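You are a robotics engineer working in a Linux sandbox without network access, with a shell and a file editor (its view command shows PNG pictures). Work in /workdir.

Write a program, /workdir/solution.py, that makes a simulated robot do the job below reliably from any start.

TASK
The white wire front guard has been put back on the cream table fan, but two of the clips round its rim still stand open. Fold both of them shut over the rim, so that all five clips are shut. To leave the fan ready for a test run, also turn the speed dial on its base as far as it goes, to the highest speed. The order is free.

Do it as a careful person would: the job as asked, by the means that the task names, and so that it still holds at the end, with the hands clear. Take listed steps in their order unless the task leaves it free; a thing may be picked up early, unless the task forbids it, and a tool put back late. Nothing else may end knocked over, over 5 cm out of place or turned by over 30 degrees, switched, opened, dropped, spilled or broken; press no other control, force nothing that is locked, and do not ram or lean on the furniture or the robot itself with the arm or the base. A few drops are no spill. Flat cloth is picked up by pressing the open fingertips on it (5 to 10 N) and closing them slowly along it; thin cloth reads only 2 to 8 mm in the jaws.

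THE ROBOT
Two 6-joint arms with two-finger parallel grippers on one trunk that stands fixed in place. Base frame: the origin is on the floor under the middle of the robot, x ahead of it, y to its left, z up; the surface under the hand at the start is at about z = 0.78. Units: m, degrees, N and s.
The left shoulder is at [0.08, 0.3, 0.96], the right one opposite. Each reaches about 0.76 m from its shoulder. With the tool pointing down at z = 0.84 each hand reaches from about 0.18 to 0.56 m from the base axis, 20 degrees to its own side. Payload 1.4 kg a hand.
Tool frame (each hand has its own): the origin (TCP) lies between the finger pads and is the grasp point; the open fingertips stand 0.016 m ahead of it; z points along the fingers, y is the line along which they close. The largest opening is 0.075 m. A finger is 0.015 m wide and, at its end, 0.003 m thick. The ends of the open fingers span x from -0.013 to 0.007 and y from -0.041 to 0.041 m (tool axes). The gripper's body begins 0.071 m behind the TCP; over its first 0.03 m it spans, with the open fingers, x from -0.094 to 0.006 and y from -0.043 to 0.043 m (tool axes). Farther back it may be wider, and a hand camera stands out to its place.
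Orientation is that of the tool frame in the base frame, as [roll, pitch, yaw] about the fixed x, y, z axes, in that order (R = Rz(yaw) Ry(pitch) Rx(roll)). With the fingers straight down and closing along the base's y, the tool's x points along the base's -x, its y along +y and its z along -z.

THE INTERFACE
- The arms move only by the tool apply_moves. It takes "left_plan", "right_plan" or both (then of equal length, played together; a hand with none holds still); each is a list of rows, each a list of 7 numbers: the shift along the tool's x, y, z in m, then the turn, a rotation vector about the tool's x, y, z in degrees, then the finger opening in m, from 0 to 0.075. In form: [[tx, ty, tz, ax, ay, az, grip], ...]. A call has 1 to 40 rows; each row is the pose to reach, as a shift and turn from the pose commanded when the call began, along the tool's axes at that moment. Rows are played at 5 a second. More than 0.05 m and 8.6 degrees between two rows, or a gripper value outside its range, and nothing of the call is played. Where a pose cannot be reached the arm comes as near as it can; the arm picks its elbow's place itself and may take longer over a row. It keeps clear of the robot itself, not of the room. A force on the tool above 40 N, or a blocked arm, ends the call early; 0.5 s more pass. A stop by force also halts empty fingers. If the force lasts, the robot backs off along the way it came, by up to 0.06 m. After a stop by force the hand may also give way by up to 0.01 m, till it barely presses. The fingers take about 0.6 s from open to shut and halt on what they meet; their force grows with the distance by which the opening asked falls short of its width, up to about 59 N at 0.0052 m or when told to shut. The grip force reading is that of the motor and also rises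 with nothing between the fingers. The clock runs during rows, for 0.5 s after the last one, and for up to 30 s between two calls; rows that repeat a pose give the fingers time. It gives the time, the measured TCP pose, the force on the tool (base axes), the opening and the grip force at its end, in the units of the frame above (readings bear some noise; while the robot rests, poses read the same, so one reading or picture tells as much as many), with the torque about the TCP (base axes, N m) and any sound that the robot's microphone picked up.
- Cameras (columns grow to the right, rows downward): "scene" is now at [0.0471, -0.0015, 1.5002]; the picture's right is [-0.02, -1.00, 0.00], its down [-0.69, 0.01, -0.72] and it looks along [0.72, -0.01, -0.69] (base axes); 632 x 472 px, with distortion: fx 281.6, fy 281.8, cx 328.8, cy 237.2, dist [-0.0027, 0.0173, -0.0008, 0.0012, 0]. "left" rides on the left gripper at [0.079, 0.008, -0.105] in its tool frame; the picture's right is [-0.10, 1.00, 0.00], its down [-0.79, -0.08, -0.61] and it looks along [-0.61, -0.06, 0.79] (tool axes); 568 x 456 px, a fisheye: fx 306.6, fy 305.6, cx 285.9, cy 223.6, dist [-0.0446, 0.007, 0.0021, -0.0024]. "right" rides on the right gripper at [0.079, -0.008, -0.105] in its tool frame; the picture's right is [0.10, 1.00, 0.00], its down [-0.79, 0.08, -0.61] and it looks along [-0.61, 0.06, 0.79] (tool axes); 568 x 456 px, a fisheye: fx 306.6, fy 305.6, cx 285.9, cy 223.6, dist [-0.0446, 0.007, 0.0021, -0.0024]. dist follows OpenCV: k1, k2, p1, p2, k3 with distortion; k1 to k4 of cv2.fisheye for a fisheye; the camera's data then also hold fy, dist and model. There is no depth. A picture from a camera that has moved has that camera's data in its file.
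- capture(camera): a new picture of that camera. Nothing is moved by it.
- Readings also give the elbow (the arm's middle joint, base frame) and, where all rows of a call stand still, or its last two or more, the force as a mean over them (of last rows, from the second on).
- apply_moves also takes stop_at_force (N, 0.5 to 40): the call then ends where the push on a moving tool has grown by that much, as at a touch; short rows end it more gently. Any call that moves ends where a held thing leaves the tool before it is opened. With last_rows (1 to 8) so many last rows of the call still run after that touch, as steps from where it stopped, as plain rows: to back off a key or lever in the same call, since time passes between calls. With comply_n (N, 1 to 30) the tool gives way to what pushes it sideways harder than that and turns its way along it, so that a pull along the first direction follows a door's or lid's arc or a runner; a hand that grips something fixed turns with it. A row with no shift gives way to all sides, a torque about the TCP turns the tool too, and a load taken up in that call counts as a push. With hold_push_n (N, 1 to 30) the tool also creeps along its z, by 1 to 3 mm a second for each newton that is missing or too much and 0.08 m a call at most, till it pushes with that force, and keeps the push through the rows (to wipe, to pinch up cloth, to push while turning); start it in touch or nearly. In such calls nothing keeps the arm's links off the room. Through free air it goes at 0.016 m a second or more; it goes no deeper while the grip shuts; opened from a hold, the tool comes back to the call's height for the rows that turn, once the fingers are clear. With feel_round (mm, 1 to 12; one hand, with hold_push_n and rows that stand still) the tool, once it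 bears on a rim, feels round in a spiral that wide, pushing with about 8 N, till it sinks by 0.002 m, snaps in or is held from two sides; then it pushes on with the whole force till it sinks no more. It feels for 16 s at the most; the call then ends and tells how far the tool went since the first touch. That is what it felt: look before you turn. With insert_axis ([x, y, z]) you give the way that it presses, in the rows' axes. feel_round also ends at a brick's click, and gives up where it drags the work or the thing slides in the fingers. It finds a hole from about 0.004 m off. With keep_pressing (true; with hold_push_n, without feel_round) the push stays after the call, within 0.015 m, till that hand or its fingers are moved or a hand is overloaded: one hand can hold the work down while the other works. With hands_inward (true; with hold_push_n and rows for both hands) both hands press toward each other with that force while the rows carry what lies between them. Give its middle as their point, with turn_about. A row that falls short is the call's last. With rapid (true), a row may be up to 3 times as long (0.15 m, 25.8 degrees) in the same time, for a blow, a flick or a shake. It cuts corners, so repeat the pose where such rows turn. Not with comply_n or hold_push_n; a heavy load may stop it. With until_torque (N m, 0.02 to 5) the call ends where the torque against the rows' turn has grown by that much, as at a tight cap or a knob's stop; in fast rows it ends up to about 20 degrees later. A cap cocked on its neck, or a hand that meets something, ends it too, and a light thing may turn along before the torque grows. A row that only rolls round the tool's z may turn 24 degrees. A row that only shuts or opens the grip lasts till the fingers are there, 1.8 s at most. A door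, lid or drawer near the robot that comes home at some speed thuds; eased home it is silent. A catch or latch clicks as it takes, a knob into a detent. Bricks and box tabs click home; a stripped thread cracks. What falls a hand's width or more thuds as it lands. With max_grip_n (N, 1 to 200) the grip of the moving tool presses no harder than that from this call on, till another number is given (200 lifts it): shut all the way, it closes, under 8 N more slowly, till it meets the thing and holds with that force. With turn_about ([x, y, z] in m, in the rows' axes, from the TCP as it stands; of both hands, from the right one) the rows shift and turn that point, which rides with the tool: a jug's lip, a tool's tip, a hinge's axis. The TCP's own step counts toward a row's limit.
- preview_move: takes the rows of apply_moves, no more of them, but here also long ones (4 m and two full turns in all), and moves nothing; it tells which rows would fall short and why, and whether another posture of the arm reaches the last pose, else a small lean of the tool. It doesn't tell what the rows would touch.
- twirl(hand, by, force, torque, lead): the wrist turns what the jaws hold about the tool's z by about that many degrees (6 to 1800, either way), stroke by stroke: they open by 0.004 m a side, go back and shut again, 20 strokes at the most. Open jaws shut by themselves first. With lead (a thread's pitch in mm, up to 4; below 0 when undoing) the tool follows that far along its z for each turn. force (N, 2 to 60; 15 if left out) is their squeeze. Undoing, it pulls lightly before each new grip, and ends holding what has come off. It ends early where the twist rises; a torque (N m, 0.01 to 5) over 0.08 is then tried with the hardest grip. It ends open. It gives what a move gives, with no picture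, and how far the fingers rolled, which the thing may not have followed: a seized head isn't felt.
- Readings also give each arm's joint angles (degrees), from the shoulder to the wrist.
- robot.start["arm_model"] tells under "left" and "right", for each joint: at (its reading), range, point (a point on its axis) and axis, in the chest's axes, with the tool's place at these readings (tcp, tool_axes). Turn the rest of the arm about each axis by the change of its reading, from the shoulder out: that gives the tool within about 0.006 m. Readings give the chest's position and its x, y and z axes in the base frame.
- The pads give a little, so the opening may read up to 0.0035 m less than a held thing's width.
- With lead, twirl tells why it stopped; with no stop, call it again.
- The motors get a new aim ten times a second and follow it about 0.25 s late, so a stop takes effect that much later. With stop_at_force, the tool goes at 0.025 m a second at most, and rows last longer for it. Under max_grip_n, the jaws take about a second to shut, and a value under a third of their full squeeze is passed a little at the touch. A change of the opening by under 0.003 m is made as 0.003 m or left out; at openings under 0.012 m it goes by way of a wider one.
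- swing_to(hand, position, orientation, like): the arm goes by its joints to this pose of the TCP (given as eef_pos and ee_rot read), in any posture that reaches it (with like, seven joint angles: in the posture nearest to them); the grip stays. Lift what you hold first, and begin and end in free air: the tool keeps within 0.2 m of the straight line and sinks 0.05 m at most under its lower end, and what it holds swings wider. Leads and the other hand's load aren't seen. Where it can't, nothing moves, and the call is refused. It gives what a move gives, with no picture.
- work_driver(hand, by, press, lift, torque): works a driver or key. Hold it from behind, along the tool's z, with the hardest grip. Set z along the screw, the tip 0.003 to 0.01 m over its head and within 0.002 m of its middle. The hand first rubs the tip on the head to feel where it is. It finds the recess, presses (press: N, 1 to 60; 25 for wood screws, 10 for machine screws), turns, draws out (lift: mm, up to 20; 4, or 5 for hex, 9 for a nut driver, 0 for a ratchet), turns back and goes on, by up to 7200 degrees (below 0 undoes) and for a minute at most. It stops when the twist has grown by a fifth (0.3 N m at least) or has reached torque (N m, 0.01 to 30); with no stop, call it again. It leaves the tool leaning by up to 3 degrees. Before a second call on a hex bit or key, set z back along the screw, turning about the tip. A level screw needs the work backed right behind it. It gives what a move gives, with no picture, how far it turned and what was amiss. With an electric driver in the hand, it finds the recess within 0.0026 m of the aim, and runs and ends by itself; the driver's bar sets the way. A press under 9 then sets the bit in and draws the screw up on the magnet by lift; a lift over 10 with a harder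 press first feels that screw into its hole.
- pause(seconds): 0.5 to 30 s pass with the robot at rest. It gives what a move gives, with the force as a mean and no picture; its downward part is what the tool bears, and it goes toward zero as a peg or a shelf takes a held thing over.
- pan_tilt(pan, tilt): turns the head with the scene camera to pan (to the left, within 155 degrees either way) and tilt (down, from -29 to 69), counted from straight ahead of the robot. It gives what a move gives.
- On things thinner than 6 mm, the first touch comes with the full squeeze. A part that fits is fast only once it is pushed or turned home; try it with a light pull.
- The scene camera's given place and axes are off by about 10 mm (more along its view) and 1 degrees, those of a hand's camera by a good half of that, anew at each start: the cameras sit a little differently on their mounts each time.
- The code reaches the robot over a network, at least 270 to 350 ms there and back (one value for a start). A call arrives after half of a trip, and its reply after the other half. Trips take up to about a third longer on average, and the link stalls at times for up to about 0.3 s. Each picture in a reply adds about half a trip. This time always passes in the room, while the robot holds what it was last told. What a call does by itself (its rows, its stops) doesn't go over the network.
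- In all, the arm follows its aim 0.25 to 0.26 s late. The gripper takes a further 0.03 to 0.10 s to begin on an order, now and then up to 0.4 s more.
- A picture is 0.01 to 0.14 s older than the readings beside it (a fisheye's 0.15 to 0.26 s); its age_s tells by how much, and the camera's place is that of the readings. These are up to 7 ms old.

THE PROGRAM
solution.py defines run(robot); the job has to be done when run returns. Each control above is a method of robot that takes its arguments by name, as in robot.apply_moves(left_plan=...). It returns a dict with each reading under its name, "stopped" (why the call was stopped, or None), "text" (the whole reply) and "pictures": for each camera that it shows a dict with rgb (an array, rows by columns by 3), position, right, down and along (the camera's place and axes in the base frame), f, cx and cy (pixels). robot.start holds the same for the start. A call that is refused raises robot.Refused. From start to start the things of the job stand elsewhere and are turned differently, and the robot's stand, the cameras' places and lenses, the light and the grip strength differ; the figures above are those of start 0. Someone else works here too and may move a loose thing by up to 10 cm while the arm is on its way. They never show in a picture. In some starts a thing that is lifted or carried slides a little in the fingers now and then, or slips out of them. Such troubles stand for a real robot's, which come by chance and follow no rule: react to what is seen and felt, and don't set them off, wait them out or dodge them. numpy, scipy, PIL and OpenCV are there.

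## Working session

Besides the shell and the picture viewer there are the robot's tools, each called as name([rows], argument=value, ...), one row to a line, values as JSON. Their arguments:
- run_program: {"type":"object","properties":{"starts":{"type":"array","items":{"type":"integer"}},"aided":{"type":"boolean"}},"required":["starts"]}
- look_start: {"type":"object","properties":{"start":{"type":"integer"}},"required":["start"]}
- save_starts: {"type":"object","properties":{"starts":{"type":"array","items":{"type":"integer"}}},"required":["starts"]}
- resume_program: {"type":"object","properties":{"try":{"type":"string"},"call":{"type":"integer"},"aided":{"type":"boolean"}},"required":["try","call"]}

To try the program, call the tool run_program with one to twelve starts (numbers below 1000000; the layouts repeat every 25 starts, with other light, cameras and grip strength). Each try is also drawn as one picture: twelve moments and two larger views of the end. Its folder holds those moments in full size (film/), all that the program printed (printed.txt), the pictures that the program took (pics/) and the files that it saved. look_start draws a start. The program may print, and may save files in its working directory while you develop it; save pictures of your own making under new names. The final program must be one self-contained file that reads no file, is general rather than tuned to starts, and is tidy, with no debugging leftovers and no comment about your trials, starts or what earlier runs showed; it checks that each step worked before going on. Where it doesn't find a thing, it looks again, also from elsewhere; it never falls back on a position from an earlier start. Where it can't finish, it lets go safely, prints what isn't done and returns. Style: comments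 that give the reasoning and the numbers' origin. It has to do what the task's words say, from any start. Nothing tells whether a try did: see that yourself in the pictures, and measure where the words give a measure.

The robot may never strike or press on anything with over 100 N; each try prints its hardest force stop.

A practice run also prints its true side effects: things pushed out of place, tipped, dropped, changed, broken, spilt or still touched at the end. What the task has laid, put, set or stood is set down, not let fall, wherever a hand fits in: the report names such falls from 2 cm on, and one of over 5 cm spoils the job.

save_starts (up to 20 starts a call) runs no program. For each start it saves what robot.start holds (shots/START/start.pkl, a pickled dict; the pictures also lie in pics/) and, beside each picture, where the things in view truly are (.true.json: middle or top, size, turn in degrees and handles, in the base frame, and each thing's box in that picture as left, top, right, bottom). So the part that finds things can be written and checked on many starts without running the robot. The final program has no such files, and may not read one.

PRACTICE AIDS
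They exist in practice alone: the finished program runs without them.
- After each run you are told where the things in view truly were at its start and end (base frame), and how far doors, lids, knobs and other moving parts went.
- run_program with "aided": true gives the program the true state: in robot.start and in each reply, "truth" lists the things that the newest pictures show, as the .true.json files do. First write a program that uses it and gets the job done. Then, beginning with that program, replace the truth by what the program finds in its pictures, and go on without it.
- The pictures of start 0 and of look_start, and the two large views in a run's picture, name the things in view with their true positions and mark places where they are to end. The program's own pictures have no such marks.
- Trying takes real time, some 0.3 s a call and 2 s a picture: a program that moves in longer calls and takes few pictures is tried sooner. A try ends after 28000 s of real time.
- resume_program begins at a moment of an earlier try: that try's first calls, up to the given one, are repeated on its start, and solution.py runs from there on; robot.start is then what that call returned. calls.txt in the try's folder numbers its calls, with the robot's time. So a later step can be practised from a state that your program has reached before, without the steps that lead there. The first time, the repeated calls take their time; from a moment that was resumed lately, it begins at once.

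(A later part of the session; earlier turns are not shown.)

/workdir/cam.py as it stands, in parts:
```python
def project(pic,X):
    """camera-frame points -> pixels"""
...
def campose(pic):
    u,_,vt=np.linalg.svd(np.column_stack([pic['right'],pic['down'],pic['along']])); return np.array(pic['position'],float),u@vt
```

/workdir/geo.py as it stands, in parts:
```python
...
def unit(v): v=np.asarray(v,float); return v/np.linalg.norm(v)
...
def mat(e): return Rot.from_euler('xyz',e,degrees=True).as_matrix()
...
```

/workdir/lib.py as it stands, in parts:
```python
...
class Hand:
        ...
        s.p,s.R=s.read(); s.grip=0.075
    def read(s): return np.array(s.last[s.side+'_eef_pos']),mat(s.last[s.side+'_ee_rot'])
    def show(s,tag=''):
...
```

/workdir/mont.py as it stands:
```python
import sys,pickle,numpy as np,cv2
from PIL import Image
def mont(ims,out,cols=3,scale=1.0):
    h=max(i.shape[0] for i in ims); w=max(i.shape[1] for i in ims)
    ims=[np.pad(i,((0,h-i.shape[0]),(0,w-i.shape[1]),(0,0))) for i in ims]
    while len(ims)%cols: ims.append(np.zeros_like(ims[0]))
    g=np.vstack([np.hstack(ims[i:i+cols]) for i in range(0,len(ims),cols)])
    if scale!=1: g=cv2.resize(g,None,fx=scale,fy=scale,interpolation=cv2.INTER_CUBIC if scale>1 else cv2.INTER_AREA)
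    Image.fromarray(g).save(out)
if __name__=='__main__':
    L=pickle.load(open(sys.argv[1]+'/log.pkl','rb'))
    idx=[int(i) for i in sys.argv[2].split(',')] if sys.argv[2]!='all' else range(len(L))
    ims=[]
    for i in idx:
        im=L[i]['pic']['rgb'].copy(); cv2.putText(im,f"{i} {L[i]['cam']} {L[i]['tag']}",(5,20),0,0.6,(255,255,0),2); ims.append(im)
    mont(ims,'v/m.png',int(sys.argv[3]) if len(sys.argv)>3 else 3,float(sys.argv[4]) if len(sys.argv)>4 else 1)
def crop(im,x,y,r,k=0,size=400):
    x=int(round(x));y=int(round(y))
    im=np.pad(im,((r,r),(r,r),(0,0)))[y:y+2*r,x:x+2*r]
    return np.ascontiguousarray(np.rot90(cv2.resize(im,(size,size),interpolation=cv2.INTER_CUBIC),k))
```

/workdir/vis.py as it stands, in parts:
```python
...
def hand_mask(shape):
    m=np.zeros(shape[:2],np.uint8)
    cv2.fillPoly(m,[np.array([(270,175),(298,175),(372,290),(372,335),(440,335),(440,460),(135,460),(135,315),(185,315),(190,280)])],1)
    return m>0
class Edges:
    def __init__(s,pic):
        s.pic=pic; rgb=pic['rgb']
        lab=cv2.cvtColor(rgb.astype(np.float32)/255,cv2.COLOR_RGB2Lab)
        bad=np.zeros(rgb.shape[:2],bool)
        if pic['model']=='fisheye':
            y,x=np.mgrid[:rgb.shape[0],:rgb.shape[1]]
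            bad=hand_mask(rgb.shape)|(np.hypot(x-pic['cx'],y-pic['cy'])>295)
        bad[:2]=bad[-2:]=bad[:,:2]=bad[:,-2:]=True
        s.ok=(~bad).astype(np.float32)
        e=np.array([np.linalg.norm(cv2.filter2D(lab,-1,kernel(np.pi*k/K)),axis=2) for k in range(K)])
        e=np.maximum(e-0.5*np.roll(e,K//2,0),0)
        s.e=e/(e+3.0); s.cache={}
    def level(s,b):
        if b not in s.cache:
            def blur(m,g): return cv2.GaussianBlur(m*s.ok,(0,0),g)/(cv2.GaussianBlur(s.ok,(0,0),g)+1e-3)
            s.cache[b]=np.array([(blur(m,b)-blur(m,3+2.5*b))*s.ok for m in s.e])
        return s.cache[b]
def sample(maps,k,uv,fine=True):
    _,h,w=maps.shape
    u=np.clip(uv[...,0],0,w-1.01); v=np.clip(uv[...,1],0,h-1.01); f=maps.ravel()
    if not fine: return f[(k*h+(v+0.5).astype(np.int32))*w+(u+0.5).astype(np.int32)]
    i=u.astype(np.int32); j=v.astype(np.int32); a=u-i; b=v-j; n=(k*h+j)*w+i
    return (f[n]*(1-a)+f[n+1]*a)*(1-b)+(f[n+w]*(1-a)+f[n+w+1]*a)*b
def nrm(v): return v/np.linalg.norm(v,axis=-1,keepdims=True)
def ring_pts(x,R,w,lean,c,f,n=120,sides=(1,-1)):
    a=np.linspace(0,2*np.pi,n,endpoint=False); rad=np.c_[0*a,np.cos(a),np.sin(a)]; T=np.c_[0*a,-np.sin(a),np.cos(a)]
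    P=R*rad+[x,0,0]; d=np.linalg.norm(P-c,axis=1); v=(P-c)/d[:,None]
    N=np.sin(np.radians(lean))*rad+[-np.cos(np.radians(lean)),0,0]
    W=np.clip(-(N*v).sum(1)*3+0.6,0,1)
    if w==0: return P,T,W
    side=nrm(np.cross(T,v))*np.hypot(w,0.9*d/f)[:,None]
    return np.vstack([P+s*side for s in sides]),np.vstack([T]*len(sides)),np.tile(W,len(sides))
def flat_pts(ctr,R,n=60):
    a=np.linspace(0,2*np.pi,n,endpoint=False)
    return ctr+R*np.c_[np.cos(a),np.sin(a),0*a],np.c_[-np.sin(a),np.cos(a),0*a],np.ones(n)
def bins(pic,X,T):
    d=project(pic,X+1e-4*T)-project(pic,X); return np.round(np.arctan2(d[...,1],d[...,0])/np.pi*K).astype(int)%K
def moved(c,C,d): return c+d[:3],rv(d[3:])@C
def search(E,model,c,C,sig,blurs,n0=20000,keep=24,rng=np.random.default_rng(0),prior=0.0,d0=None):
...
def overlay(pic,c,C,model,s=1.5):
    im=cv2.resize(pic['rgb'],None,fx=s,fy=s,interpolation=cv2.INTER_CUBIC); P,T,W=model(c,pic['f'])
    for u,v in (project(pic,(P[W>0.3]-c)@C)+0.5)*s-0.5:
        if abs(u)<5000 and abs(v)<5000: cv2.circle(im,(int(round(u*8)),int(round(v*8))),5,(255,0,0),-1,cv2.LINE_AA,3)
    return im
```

View /workdir/v/a.png

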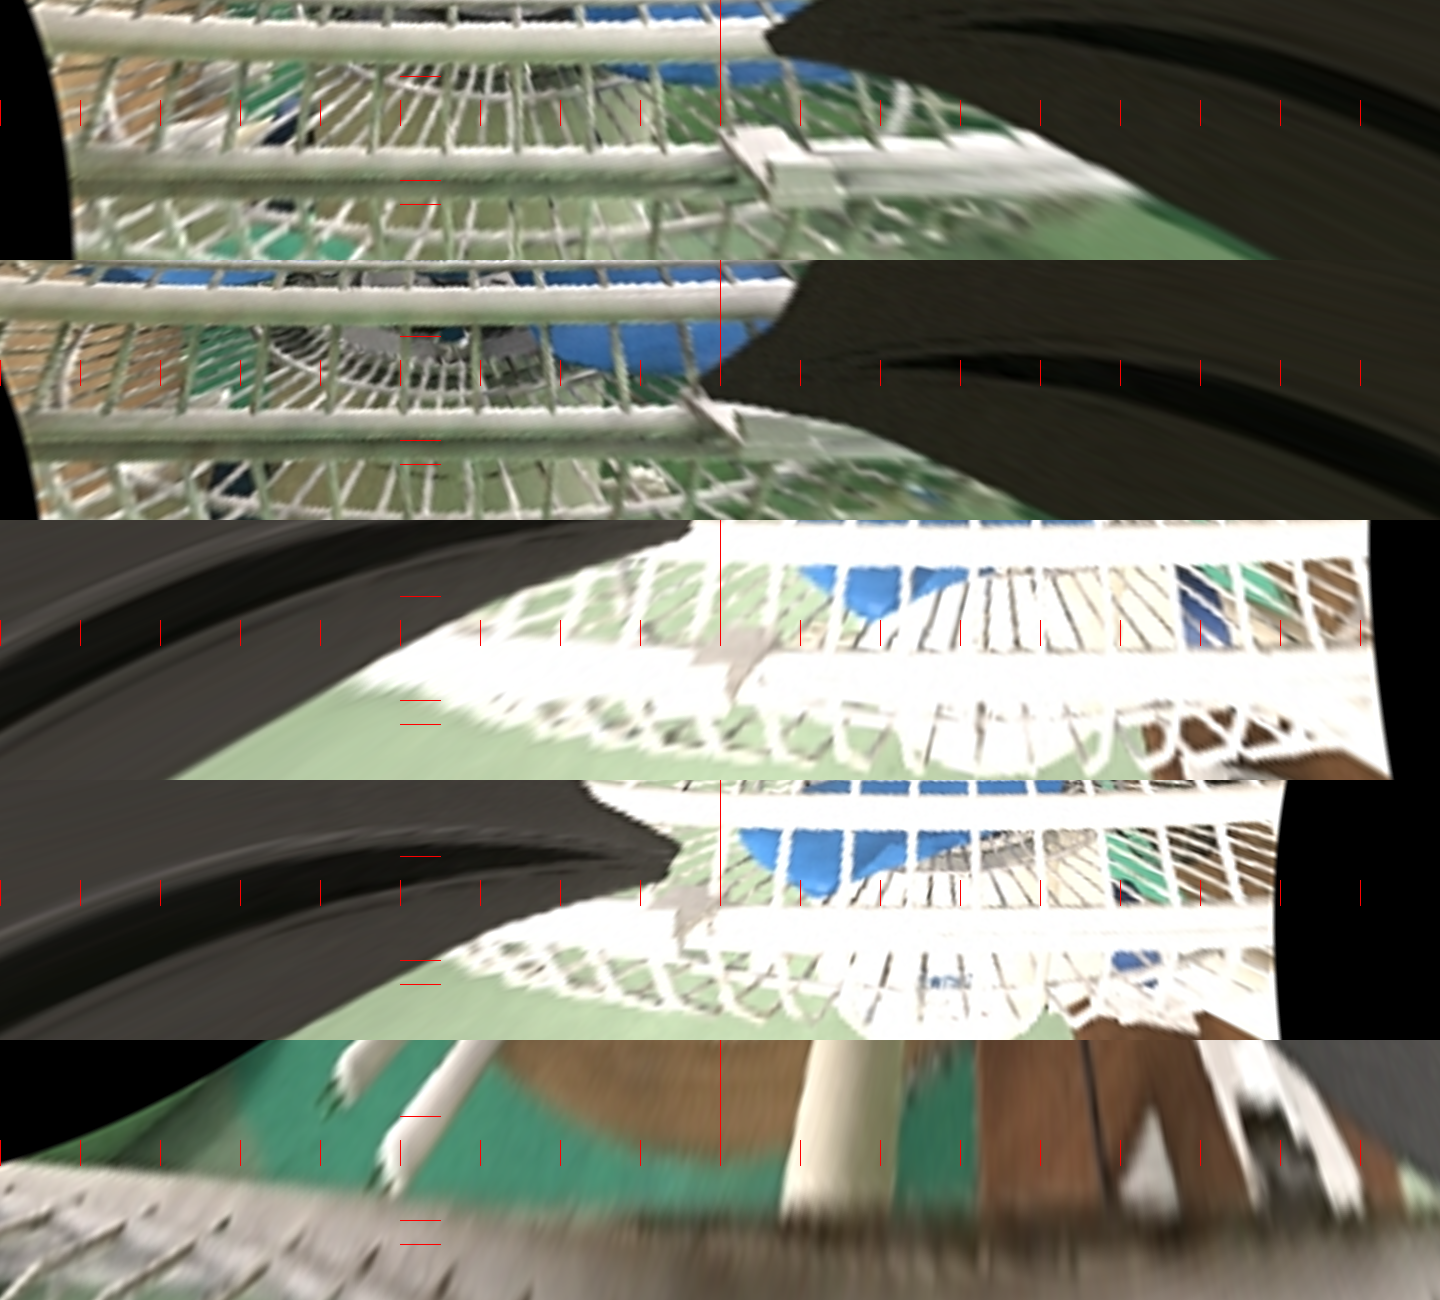

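```bash
cd /workdir; cat > fit4.py <<'E'
from vis import *; from mont import *
A=pickle.load(open('runs/006_start4/log.pkl','rb')); B=pickle.load(open('runs/004_start1/log.pkl','rb'))
pics={('a',i):(A[i]['pic'],[0.642,0,1.07]) for i in (2,3,4,6,7,11,12,13,15,16)}
pics.update({('b',i):(B[i]['pic'],[0.592,0,1.07]) for i in (0,8,12)})
def tube(x,R,w,lean,c,f,n=120,gap=0):
    a=np.linspace(0,2*np.pi,n,endpoint=False); rad=np.c_[0*a,np.cos(a),np.sin(a)]; T=np.c_[0*a,-np.sin(a),np.cos(a)]
    P=R*rad+[x,0,0]; d=np.linalg.norm(P-c,axis=1); v=(P-c)/d[:,None]
    N=np.sin(np.radians(lean))*rad+[-np.cos(np.radians(lean)),0,0]
    W=np.clip(-(N*v).sum(1)*3+0.6,0,1)
    side=nrm(np.cross(T,v))*np.maximum(w,1.2*d/f)[:,None]
    return np.vstack([P+s*side+np.outer(s*side[:,0]>0,[gap,0,0]) for s in (1,-1)]),np.vstack([T]*2),np.tile(W,2)
def cat(parts): return [np.concatenate(x) for x in zip(*parts)]
if __name__=='__main__':
  Es={k:Edges(p) for k,(p,O) in pics.items()}
  mod=lambda c,f:cat([tube(-0.0588,0.1116,0.0013,15,c,f),ring_pts(-0.0665,0.043,0,0,c,f),flat_pts(np.array([0.073,0,-0.25]),0.0355)])
  poses={}
  for k,(pic,O) in pics.items():
    c0,C0=campose(pic); c0=c0-O; sig=np.r_[[0.008]*3,[0.05]*3]
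    c,C,s,q=search(Es[k],mod,c0,C0,sig,(3,2,1.2),prior=1); c,C,s,q=search(Es[k],mod,c,C,sig,(1.2,0.7),n0=0); poses[k]=(c,C)
    print(k,(c-c0)*1000,np.degrees(Rot.from_matrix(C@C0.T).as_rotvec()).round(1),round(s,1),round(q,3))
  xs=np.arange(-0.05,0.015,0.0005); Rs=np.arange(0.15,0.185,0.0005); ims=[]
  for w,gap in ((0.004,0),(0.003,0.006),(0.0013,0)):
    S=np.zeros((len(Rs),len(xs)))
    for key in pics:
        E=Es[key];pic=E.pic;c,C=poses[key]; mp=E.level(1.2)
        for u,R in enumerate(Rs):
            PP=[tube(x,R,w,80,c,306,90,gap) for x in xs]; P=np.array([p[0] for p in PP]); T=PP[0][1]; W=np.array([p[2] for p in PP])
            X=(P-c)@C; s=sample(mp,bins(pic,X,T@C),project(pic,X))*W; S[u]+=s.sum(1)
    pk=(S==ndi.maximum_filter(S,7)); o=sorted(zip(-S[pk],xs[np.nonzero(pk)[1]],Rs[np.nonzero(pk)[0]]))[:4]; print(w,gap,np.array(o))
  pickle.dump(poses,open('p2.pkl','wb'))
E
time python3 fit4.py
```

```text
('a', 2) [-2.2266  6.8824 -2.986 ] [ 3.2  0.7 -0.5] 72.4 0.198
('a', 3) [ 0.7475  5.3609 -1.9907] [ 3.3  0.2 -0.2] 45.7 0.143
('a', 4) [-2.1176  7.7569  0.1258] [3.8 0.3 0.6] 44.7 0.151
('a', 6) [0.8569 3.5336 0.9121] [ 2.6  0.5 -1.1] 44.9 0.184
('a', 7) [ -3.7999  -2.0151 -12.2445] [ 4.7  1.2 -1. ] 45.6 0.242
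('a', 11) [-8.758   1.6186 -1.3514] [ 1.2  3.1 -1.5] 64.8 0.173
('a', 12) [-6.8532  2.4375 11.0771] [-2.   3.7 -0.7] 70.3 0.214
('a', 13) [-6.8739 -0.0461  7.9833] [-1.4  3.5 -0.9] 58.1 0.192
('a', 15) [ 2.8346 -8.5869  0.401 ] [ 0.6  2.4 -1.2] 70.3 0.255
('a', 16) [-2.453  -2.2291  4.0053] [1.7 2.7 0.8] 48.4 0.253
('b', 0) [ -0.6819 -11.734    5.857 ] [-0.2 -2.4 -0.1] 60.3 0.179
('b', 8) [ -8.7544 -12.0733   3.2033] [-1.  -3.   0.9] 32.4 0.17
('b', 12) [ 6.9291 -5.1142 -3.0722] [-1.5 -2.6 -0.8] 51.0 0.177
0.004 0 [[-37.7707  -0.0265   0.1615]
 [-27.7816   0.0015   0.169 ]
 [-24.3011  -0.0345   0.1605]
 [-20.0989  -0.0315   0.162 ]]
0.003 0.006 [[-34.7951  -0.032    0.1615]
 [-27.7089  -0.0015   0.1695]
 [-25.0025  -0.028    0.1615]
 [-21.0733   0.006    0.1685]]
0.0013 0 [[-37.1073  -0.0345   0.1575]
 [-32.9795   0.0045   0.1725]
 [-27.3348  -0.0305   0.1575]
 [-25.4734   0.0145   0.1695]]
real	1m10.388s
user	1m11.910s
sys	0m1.091s
```

```bash
cd /workdir; cat > fit5.py <<'E'
from fit4 import *
names='rimw gap bandx bandR bandw midx midR midw badx badR labR thinx thinR thinw rimR labz'.split()
m=np.array([0.003,0.006,-0.028,0.162,0.004,-0.0588,0.1116,0.0015,-0.0665,0.043,0.0355,-0.0345,0.1575,0.0015,0.1695,-0.25])
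def mk(m): return lambda c,f:cat([tube(0,m[14],m[0],90,c,f,240,m[1]),tube(*m[2:5],80,c,f,240),tube(*m[5:8],15,c,f),ring_pts(m[8],m[9],0,0,c,f),flat_pts(np.array([0.073,0,m[15]]),m[10]),tube(*m[11:14],60,c,f,120)])
def bundle(m,iters,fix,ids,Es,poses,mk=mk,names=names):
  for it in range(iters):
    rows=[];rhs=[]; n=len(m)+6*len(ids)
    for a,i in enumerate(ids):
        E=Es[i];pic=E.pic;c,C=poses[i]; P,T,W=mk(m)(c,pic['f']); X=(P-c)@C; uv=project(pic,X); k=bins(pic,X,T@C)
        d=project(pic,X+1e-4*T@C)-uv; t=nrm(d); nn=np.c_[-t[:,1],t[:,0]]
        off=np.linspace(-2.5,2.5,41); S=sample(E.e,k,uv+off[:,None,None]*nn)
        S=ndi.gaussian_filter(S,(3,0.7))*np.exp(-0.5*(off/6)**2)[:,None]
        j=S.argmax(0); g=(j>0)&(j<40)&(W>0.3)&(sample(E.ok[None],0,uv,False)>0)&(X[:,2]>0)
        r=off[j]; w=np.sqrt(W*np.clip(S.max(0)-S.min(0),0,1)/(1+(r/1.0)**2))
        J=np.zeros((len(P),n))
        for b in range(len(m)):
            if names[b] not in fix: J[:,b]=((project(pic,(mk(m+1e-5*np.eye(len(m))[b])(c,pic['f'])[0]-c)@C)-uv)*nn).sum(1)/1e-5
        for b in range(6):
            cc,CC=moved(c,C,1e-5*np.eye(6)[b]); J[:,len(m)+6*a+b]=((project(pic,(P-cc)@CC)-uv)*nn).sum(1)/1e-5
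        rows.append((J*w[:,None])[g]); rhs.append((r*w)[g])
    J=np.vstack(rows); r=np.concatenate(rhs); d=np.linalg.solve(J.T@J+np.eye(n)*1e4,J.T@r)*1.3
    m=m+d[:len(m)]
    for a,i in enumerate(ids): poses[i]=moved(*poses[i],d[len(m)+6*a:][:6])
  print(dict(zip(names,(m*1000).round(1).tolist())),np.sqrt((r**2).mean()))
  return m
if __name__=='__main__':
  poses=pickle.load(open('p2.pkl','rb')); ids=list(poses); Es={k:Edges(p) for k,(p,O) in pics.items()}
  for rnd in range(3):
    for i in ids:
        c,C,s,q=search(Es[i],mk(m),*poses[i],np.r_[[0.004]*3,[0.015]*3],(2,1.2,0.7),n0=2000); poses[i]=(c,C)
    m=bundle(m,15,['labz'],ids,Es,poses)
  for i in ids:
    c0,C0=campose(pics[i][0]); c,C=poses[i]; print(i,(c-c0+pics[i][1])*1000,np.degrees(Rot.from_matrix(C@C0.T).as_rotvec()).round(1))
  pickle.dump((m,poses),open('p3.pkl','wb'))
  mont([overlay(pics[i][0],*poses[i],mk(m),2.2)[:620,150:950] for i in (('a',3),('a',6),('a',11),('a',7))],'v/a.png',2)
E
time python3 fit5.py
```

```text
{'rimw': 1.7, 'gap': 7.6, 'bandx': -21.7, 'bandR': 163.2, 'bandw': 3.9, 'midx': -54.3, 'midR': 112.5, 'midw': 1.2, 'badx': -62.1, 'badR': 43.4, 'labR': 35.1, 'thinx': -29.7, 'thinR': 158.7, 'thinw': 1.1, 'rimR': 172.1, 'labz': -250.0} 0.30894973573186657
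{'rimw': 1.9, 'gap': 6.8, 'bandx': -22.2, 'bandR': 163.0, 'bandw': 3.9, 'midx': -54.7, 'midR': 112.4, 'midw': 1.2, 'badx': -62.4, 'badR': 43.3, 'labR': 35.1, 'thinx': -30.1, 'thinR': 158.4, 'thinw': 1.1, 'rimR': 171.8, 'labz': -250.0} 0.300105108843521
{'rimw': 1.9, 'gap': 6.8, 'bandx': -22.2, 'bandR': 163.0, 'bandw': 3.9, 'midx': -54.8, 'midR': 112.3, 'midw': 1.2, 'badx': -62.5, 'badR': 43.3, 'labR': 35.1, 'thinx': -30.1, 'thinR': 158.4, 'thinw': 1.1, 'rimR': 171.7, 'labz': -250.0} 0.30044802858164077
('a', 2) [ 0.686   8.756  -4.5707] [ 2.7  0.9 -0.5]
('a', 3) [ 5.0529  6.2382 -2.022 ] [ 3.3  0.3 -0.3]
('a', 4) [ 2.6325  9.0042 16.8788] [7.  0.4 0.4]
('a', 6) [ 7.0878 -1.1241  9.9333] [ 4.2  1.9 -1.3]
('a', 7) [ -0.8895  -1.9002 -12.9949] [ 4.5  1.2 -1. ]
('a', 11) [-4.4729  2.7364 16.26  ] [-2.7  3.  -1.4]
('a', 12) [-2.8685  0.4593  9.8527] [-1.7  3.5 -0.5]
('a', 13) [-2.8799 -2.6057  8.1736] [-1.5  3.4 -0.7]
('a', 15) [ 4.9775 -8.731  -4.2972] [ 1.7  2.6 -1.4]
('a', 16) [ 0.4755 -2.6424  3.5694] [1.8 2.9 0.9]
('b', 0) [  2.8233 -11.647    3.5603] [-0.8 -2.3 -0.3]
('b', 8) [  0.844  -10.1469   6.7652] [-0.6 -2.4 -0. ]
('b', 12) [ 9.1632 -3.2194 -5.3464] [-2.1 -2.6 -0.6]
real	0m33.120s
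user	0m40.474s
sys	0m0.963s
```

View /workdir/v/a.png

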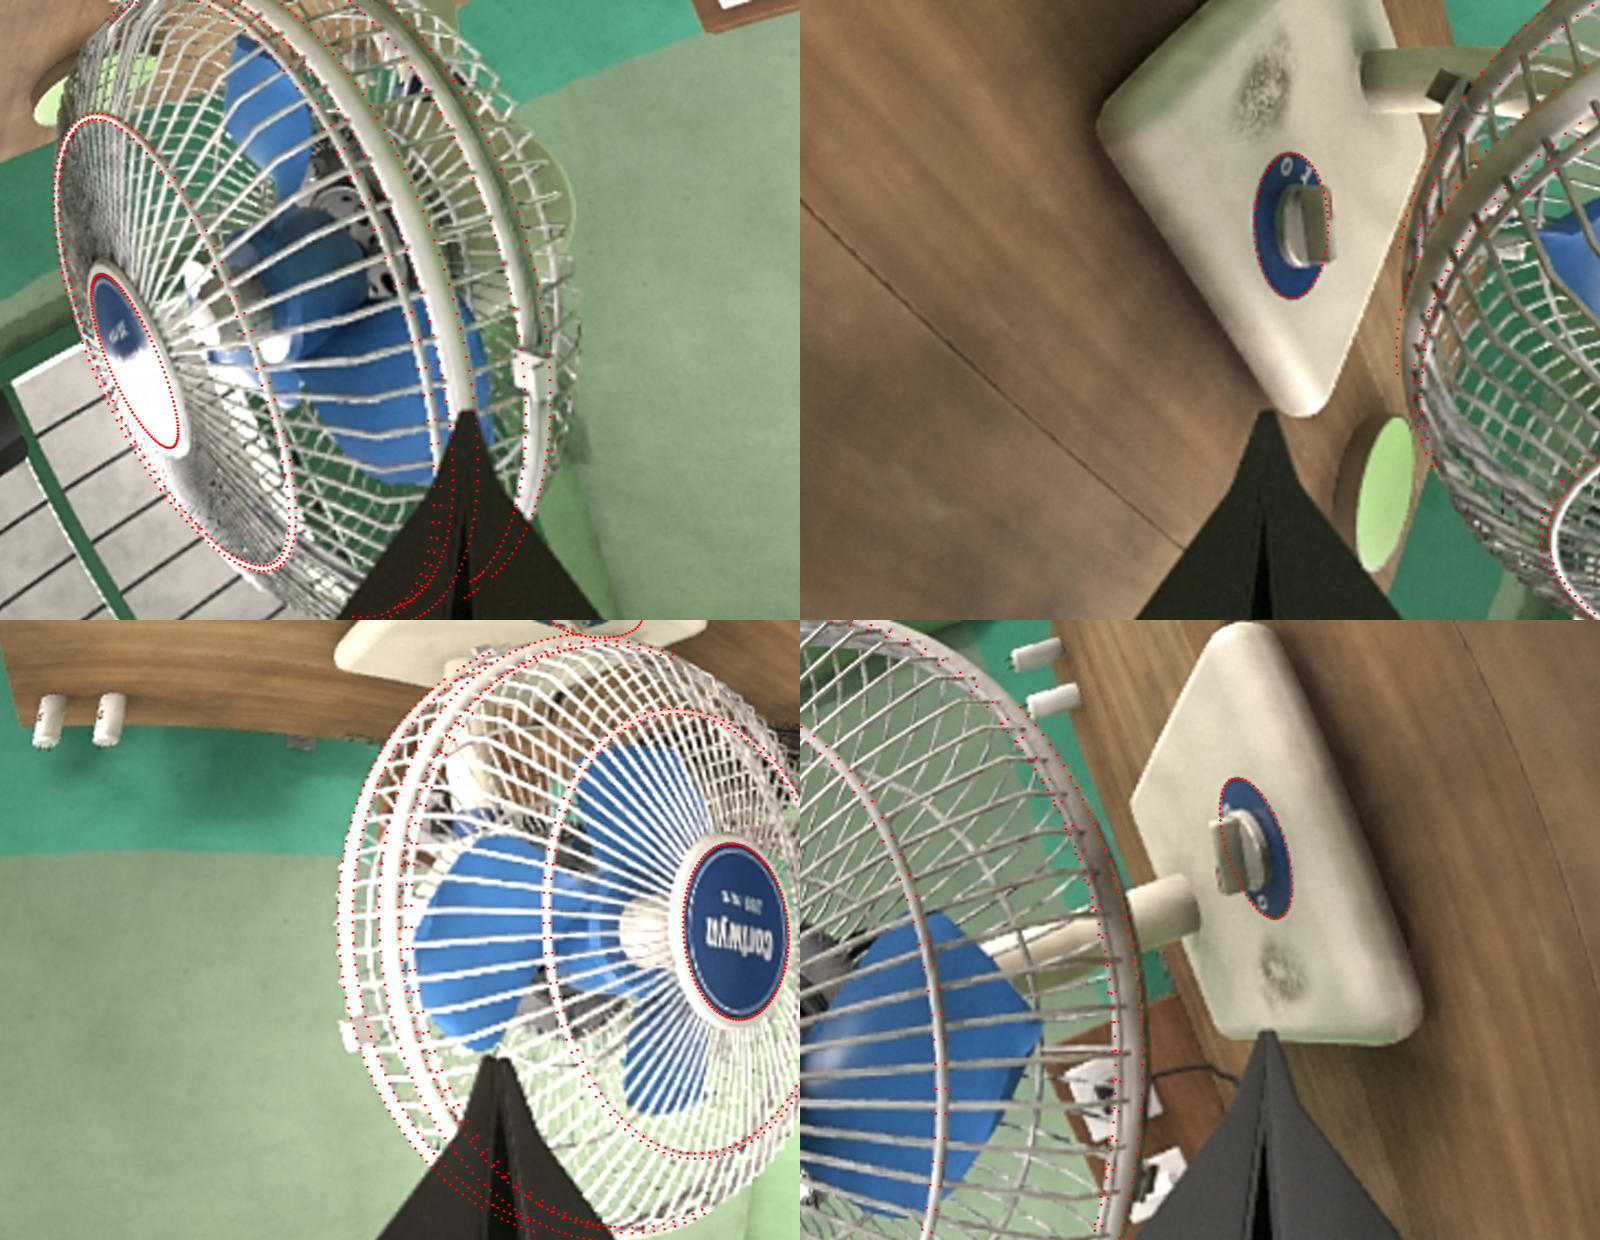

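```bash
cd /workdir; python3 -c "
from mont import *
ims=[]
for s in (0,2,7,8):
    d=pickle.load(open(f'shots/{s}/start.pkl','rb'))
    for c in ('left','right'): ims.append(cv2.resize(d['pictures'][c]['rgb'][155:275,150:420],None,fx=1.6,fy=1.6,interpolation=cv2.INTER_CUBIC))
mont(ims,'v/a.png',4)
L=pickle.load(open('runs/005_start4/log.pkl','rb'))
g=lambda i:(255*(L[i]['pic']['rgb']/255)**0.6).astype(np.uint8)
mont([crop(g(6),281,215,40),crop(g(7),281,215,40),crop(g(10),200,225,40),crop(g(10),375,215,40)],'v/b.png',4)
a=np.array(Image.open('v/a.png'));b=np.array(Image.open('v/b.png'));mont([a,b],'v/a.png',1)
"
```

```text
(no output)
```

View /workdir/v/a.png

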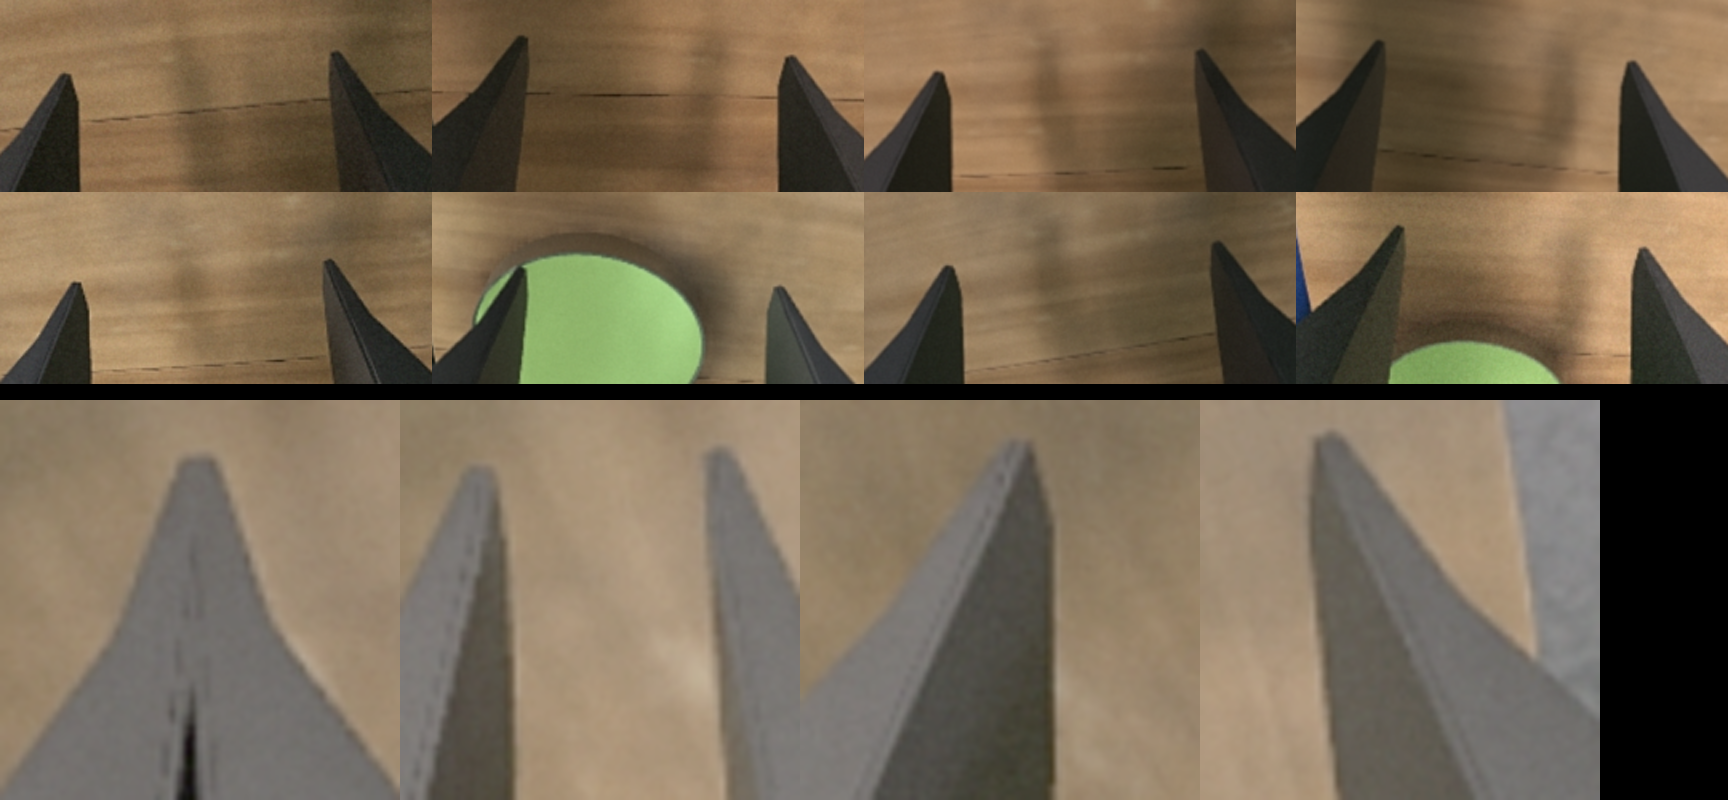

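```bash
cd /workdir; python3 - <<'E'
s=open('vis.py').read()
s=s.replace("def __init__(s,pic):","def __init__(s,pic,hand=True):").replace("bad=hand_mask(rgb.shape)|","bad=(hand_mask(rgb.shape)&hand)|")
open('vis.py','w').write(s)
E
cat > fing.py <<'E'
from fit5 import *
def poly(V,step=0.0012,ns=None):
    P=[];T=[]
    for k,(a,b) in enumerate(zip(V[:-1],V[1:])):
        n=ns[k]; t=(np.arange(n)+0.5)/n; P.append(a+(b-a)*t[:,None]); T.append(np.tile(unit(b-a),(n,1)))
    P=np.vstack(P); return P,np.vstack(T),np.ones(len(P))
fn='x0 z0 w0 x1 x2 y3 y4 z3 pad x3 x4'.split()
m=np.array([0.004,0.016,0.002,-0.007,-0.035,0.007,0.016,-0.004,0,0.005,0.006])
def fmk(m,gap):
    V=np.array([[m[4],0,-0.02],[m[3],0,m[1]],[m[0],0,m[1]],[m[0],m[2],m[1]],[m[9],m[5],m[7]],[m[10],m[6],-0.025]])+[0,gap/2+m[8],0]
    def f(c,_):
        out=[]
        for s in (1,-1):
            P,T,W=poly(V*[1,s,1],ns=[25,10,6,20,20])
            if gap/2-s*c[1]<0.012: W[:35]=0
            out.append((P,T,W))
        return cat(out)
    return f
def mount(pic,p,R):
    c,C=campose(pic); return R.T@(c-p),R.T@C
if __name__=='__main__':
    Es={};poses={};nom={}
    for s in range(15):
        d=pickle.load(open(f'shots/{s}/start.pkl','rb'))
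        for h in ('left','right'):
            pic=d['pictures'][h]; k=(s,h); Es[k]=Edges(pic,False); nom[k]=mount(pic,d[h+'_eef_pos'],mat(d[h+'_ee_rot']))
            c,C,sc,q=search(Es[k],fmk(m,0.075),*nom[k],np.r_[[0.005]*3,[0.008]*3],(3,2,1.2,0.7),n0=5000,prior=0.3); poses[k]=(c,C); Es[k].cache={}
    ids=list(Es)
    obs=[(k,Es[k],0.075) for k in ids]
    L=pickle.load(open('runs/005_start4/log.pkl','rb'))
    obs+=[((4,'left'),Edges(L[i]['pic'],False),g) for i,g in ((6,0),(7,0.0198),(8,0.04),(9,0.0602))]
    for it in range(25):
        rows=[];rhs=[]; n=len(m)+6*len(ids)
        for i,E,gap in obs:
            a=ids.index(i); pic=E.pic;c,C=poses[i]; P,T,W=fmk(m,gap)(c,0); X=(P-c)@C; uv=project(pic,X); k=bins(pic,X,T@C)
            t=nrm(project(pic,X+1e-4*T@C)-uv); nn=np.c_[-t[:,1],t[:,0]]
            off=np.linspace(-3,3,49); S=ndi.gaussian_filter(sample(E.e,k,uv+off[:,None,None]*nn),(3,0.5))
            j=S.argmax(0); g=(j>0)&(j<48)&(W>0); r=off[j]; w=np.sqrt(np.clip(S.max(0)-S.min(0),0,1)/(1+(r/1.0)**2))*(1 if gap==0.075 else 3)
            J=np.zeros((len(P),n))
            for b in range(len(m)):
                if fn[b] not in('x0','z0','x3','x4'): J[:,b]=((project(pic,(fmk(m+1e-5*np.eye(len(m))[b],gap)(c,0)[0]-c)@C)-uv)*nn).sum(1)/1e-5
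            for b in range(6):
                cc,CC=moved(c,C,1e-5*np.eye(6)[b]); J[:,len(m)+6*a+b]=((project(pic,(P-cc)@CC)-uv)*nn).sum(1)/1e-5
            rows.append((J*w[:,None])[g]); rhs.append((r*w)[g])
        rms=np.sqrt((np.concatenate(rhs)**2).mean())
        for a,i in enumerate(ids):
            J=np.zeros((3,n)); J[:,len(m)+6*a+3:len(m)+6*a+6]=np.eye(3)*150; rows.append(J); rhs.append(-150*Rot.from_matrix(poses[i][1]@nom[i][1].T).as_rotvec())
        J=np.vstack(rows); r=np.concatenate(rhs); d=np.linalg.solve(J.T@J+np.eye(n)*1e3,J.T@r)
        m=m+d[:len(m)]
        for a,i in enumerate(ids): poses[i]=moved(*poses[i],d[len(m)+6*a:][:6])
    print(dict(zip(fn,(m*1000).round(1).tolist())),rms)
    D=np.array([np.r_[(poses[i][0]-nom[i][0])*1000,np.degrees(Rot.from_matrix(poses[i][1]@nom[i][1].T).as_rotvec())] for i in ids])
    print(D[:10].round(1),D.mean(0),D.std(0),np.abs(D).max(0)); print(nom[ids[0]],nom[ids[2]],nom[ids[1]])
    pickle.dump((m,poses),open('pf.pkl','wb'))
    mont([overlay(E.pic,*poses[i],fmk(m,g),3)[500:850,450:1250] for i,E,g in (obs[0],obs[15],obs[30],obs[32])],'v/a.png',2)
E
time python3 fing.py
```

```text
{'x0': 4.0, 'z0': 16.0, 'w0': 2.6, 'x1': -9.0, 'x2': -34.5, 'y3': 6.9, 'y4': 11.0, 'z3': -12.3, 'pad': 0.2, 'x3': 5.0, 'x4': 6.0} 0.36438520913042394
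[[ -3.7   4.4   3.4  -0.2   0.1  -0.2]
 [ -6.6  -1.8   0.9  -0.5   0.3   0.4]
 [ -7.4  -0.6  10.9  -0.2   0.2  -0.1]
 [  2.7   0.5  -4.8   0.3  -0.1  -0.3]
 [ -2.7   3.7  -0.9   0.    0.4  -0.1]
 [  1.2   2.6  -6.   -0.1  -0.3  -0.1]
 [-13.7   0.6   1.3  -0.1  -0.1  -0.1]
 [  1.2  -2.   -3.    0.   -0.1  -0.1]
 [ -0.5  -0.6  -7.7  -0.3   0.1  -1.3]
 [  2.9  -2.8  -3.5   0.2   0.5   0.2]] [-1.6955  0.2329 -1.0432 -0.1171  0.0558 -0.0327] [5.0358 2.9637 5.5115 0.2415 0.2746 0.2779] [14.6104  7.2821 12.4463  0.7751  0.5339  1.2781]
(array([ 0.0792,  0.0082, -0.1038]), array([[-0.0976, -0.7866, -0.6097],
       [ 0.9952, -0.0769, -0.0602],
       [ 0.0005, -0.6127,  0.7903]])) (array([ 0.0794,  0.0083, -0.1036]), array([[-0.0975, -0.7883, -0.6075],
       [ 0.9952, -0.077 , -0.0597],
       [ 0.0003, -0.6104,  0.7921]])) (array([ 0.0786, -0.0084, -0.1049]), array([[ 0.0978, -0.7865, -0.6098],
       [ 0.9952,  0.0768,  0.0605],
       [-0.0007, -0.6128,  0.7902]]))
real	0m30.760s
user	0m35.195s
sys	0m0.983s
```

View /workdir/v/a.png

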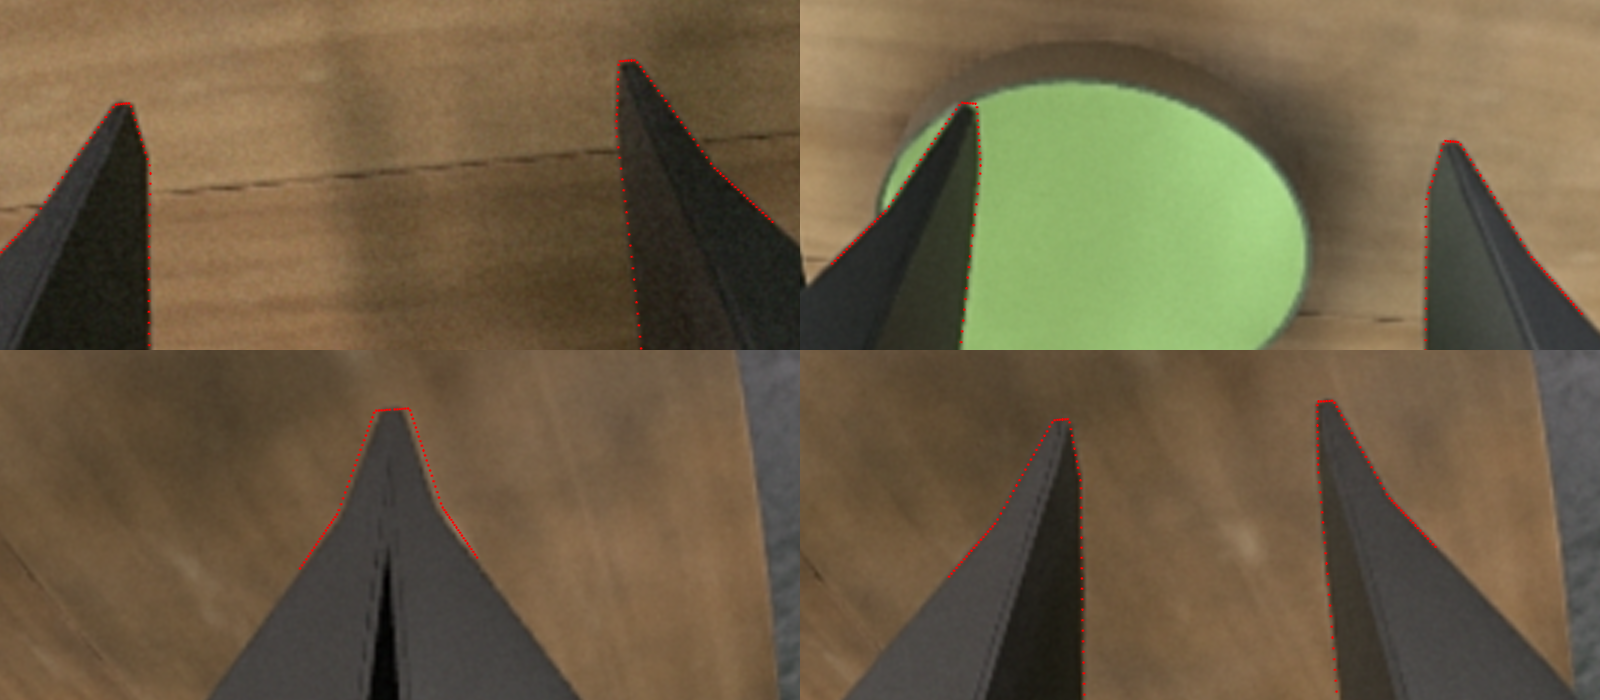

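```bash
cd /workdir; cat > fit6.py <<'E'
from fit5 import *
from fing import mount
m,poses=pickle.load(open('p3.pkl','rb')); ids=list(poses); Es={k:Edges(p) for k,(p,O) in pics.items()}
m[0]=0.0029;m[1]=0.006;m[14]=0.1724
for k in (2,5,8,11): m[k]-=0.0015
for i in ids: poses[i]=(poses[i][0]-[0.0015,0,0],poses[i][1])
m=bundle(m,25,['labz','rimw','gap','rimR'],ids,Es,poses)
m=bundle(m,15,['labz'],ids,Es,poses)
pickle.dump((m,poses),open('p4.pkl','wb'))
# ribs on the face
for i in [('a',2),('a',11),('a',7),('a',16),('a',15),('b',0),('a',6)]:
    pic=pics[i][0]; c,C=poses[i]; g=cv2.cvtColor(pic['rgb'],cv2.COLOR_RGB2GRAY).astype(np.float32)
    a=np.linspace(0,2*np.pi,2880,endpoint=False); out=[]
    for x,R in ((m[5]-0.001,m[6]-0.006),(m[5]+0.001,m[6]+0.006),(-0.011,0.168)):
        P=np.c_[0*a+x,R*np.cos(a),R*np.sin(a)]; uv=project(pic,(P-c)@C); v=sample(g[None],0,uv); ok=sample(Es[i].ok[None],0,uv,False)*(np.linalg.norm(P-c,axis=1)<np.linalg.norm(c-[x,0,0])+0.01)
        v=(v-ndi.gaussian_filter1d(v,25,mode='wrap'))*ok; F=np.fft.rfft(v); n=50+np.abs(F[50:120]).argmax(); out.append((int(n),round(float(np.degrees(-np.angle(F[n]))/n),2)))
    print(i,out)
# top-down view of the base
ims=[]
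for i in [('a',6),('a',7),('a',15),('a',16)]:
    pic=pics[i][0]; c,C=poses[i]
    y,x=np.meshgrid(np.linspace(0.06,-0.06,420),np.linspace(0.133,0.013,420)); P=np.stack([x,y,0*x-0.25],-1); uv=project(pic,(P-c)@C).astype(np.float32)
    ims.append(cv2.remap(pic['rgb'],uv[...,0],uv[...,1],cv2.INTER_CUBIC))
mont(ims,'v/a.png',4)
E
time python3 fit6.py
```

```text
{'rimw': 2.9, 'gap': 6.0, 'bandx': -23.8, 'bandR': 163.9, 'bandw': 4.0, 'midx': -56.9, 'midR': 113.3, 'midw': 1.2, 'badx': -64.8, 'badR': 43.7, 'labR': 35.4, 'thinx': -31.9, 'thinR': 159.4, 'thinw': 1.1, 'rimR': 172.4, 'labz': -250.0} 0.31985123500172874
{'rimw': 1.9, 'gap': 6.8, 'bandx': -22.2, 'bandR': 163.0, 'bandw': 3.9, 'midx': -54.8, 'midR': 112.4, 'midw': 1.2, 'badx': -62.5, 'badR': 43.3, 'labR': 35.1, 'thinx': -30.1, 'thinR': 158.4, 'thinw': 1.1, 'rimR': 171.8, 'labz': -250.0} 0.30038660041677484
('a', 2) [(77, 1.73), (77, 1.58), (63, 1.59)]
('a', 11) [(77, 0.14), (77, 0.11), (78, -2.21)]
('a', 7) [(75, -1.29), (75, -0.94), (64, -2.18)]
('a', 16) [(77, 0.41), (77, 0.31), (67, 1.71)]
('a', 15) [(78, -1.16), (79, 1.5), (76, 2.03)]
('b', 0) [(77, 1.48), (77, 1.35), (76, -0.27)]
('a', 6) [(73, 0.87), (73, 0.49), (85, -0.94)]
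real	0m12.913s
user	0m16.977s
sys	0m0.235s
```

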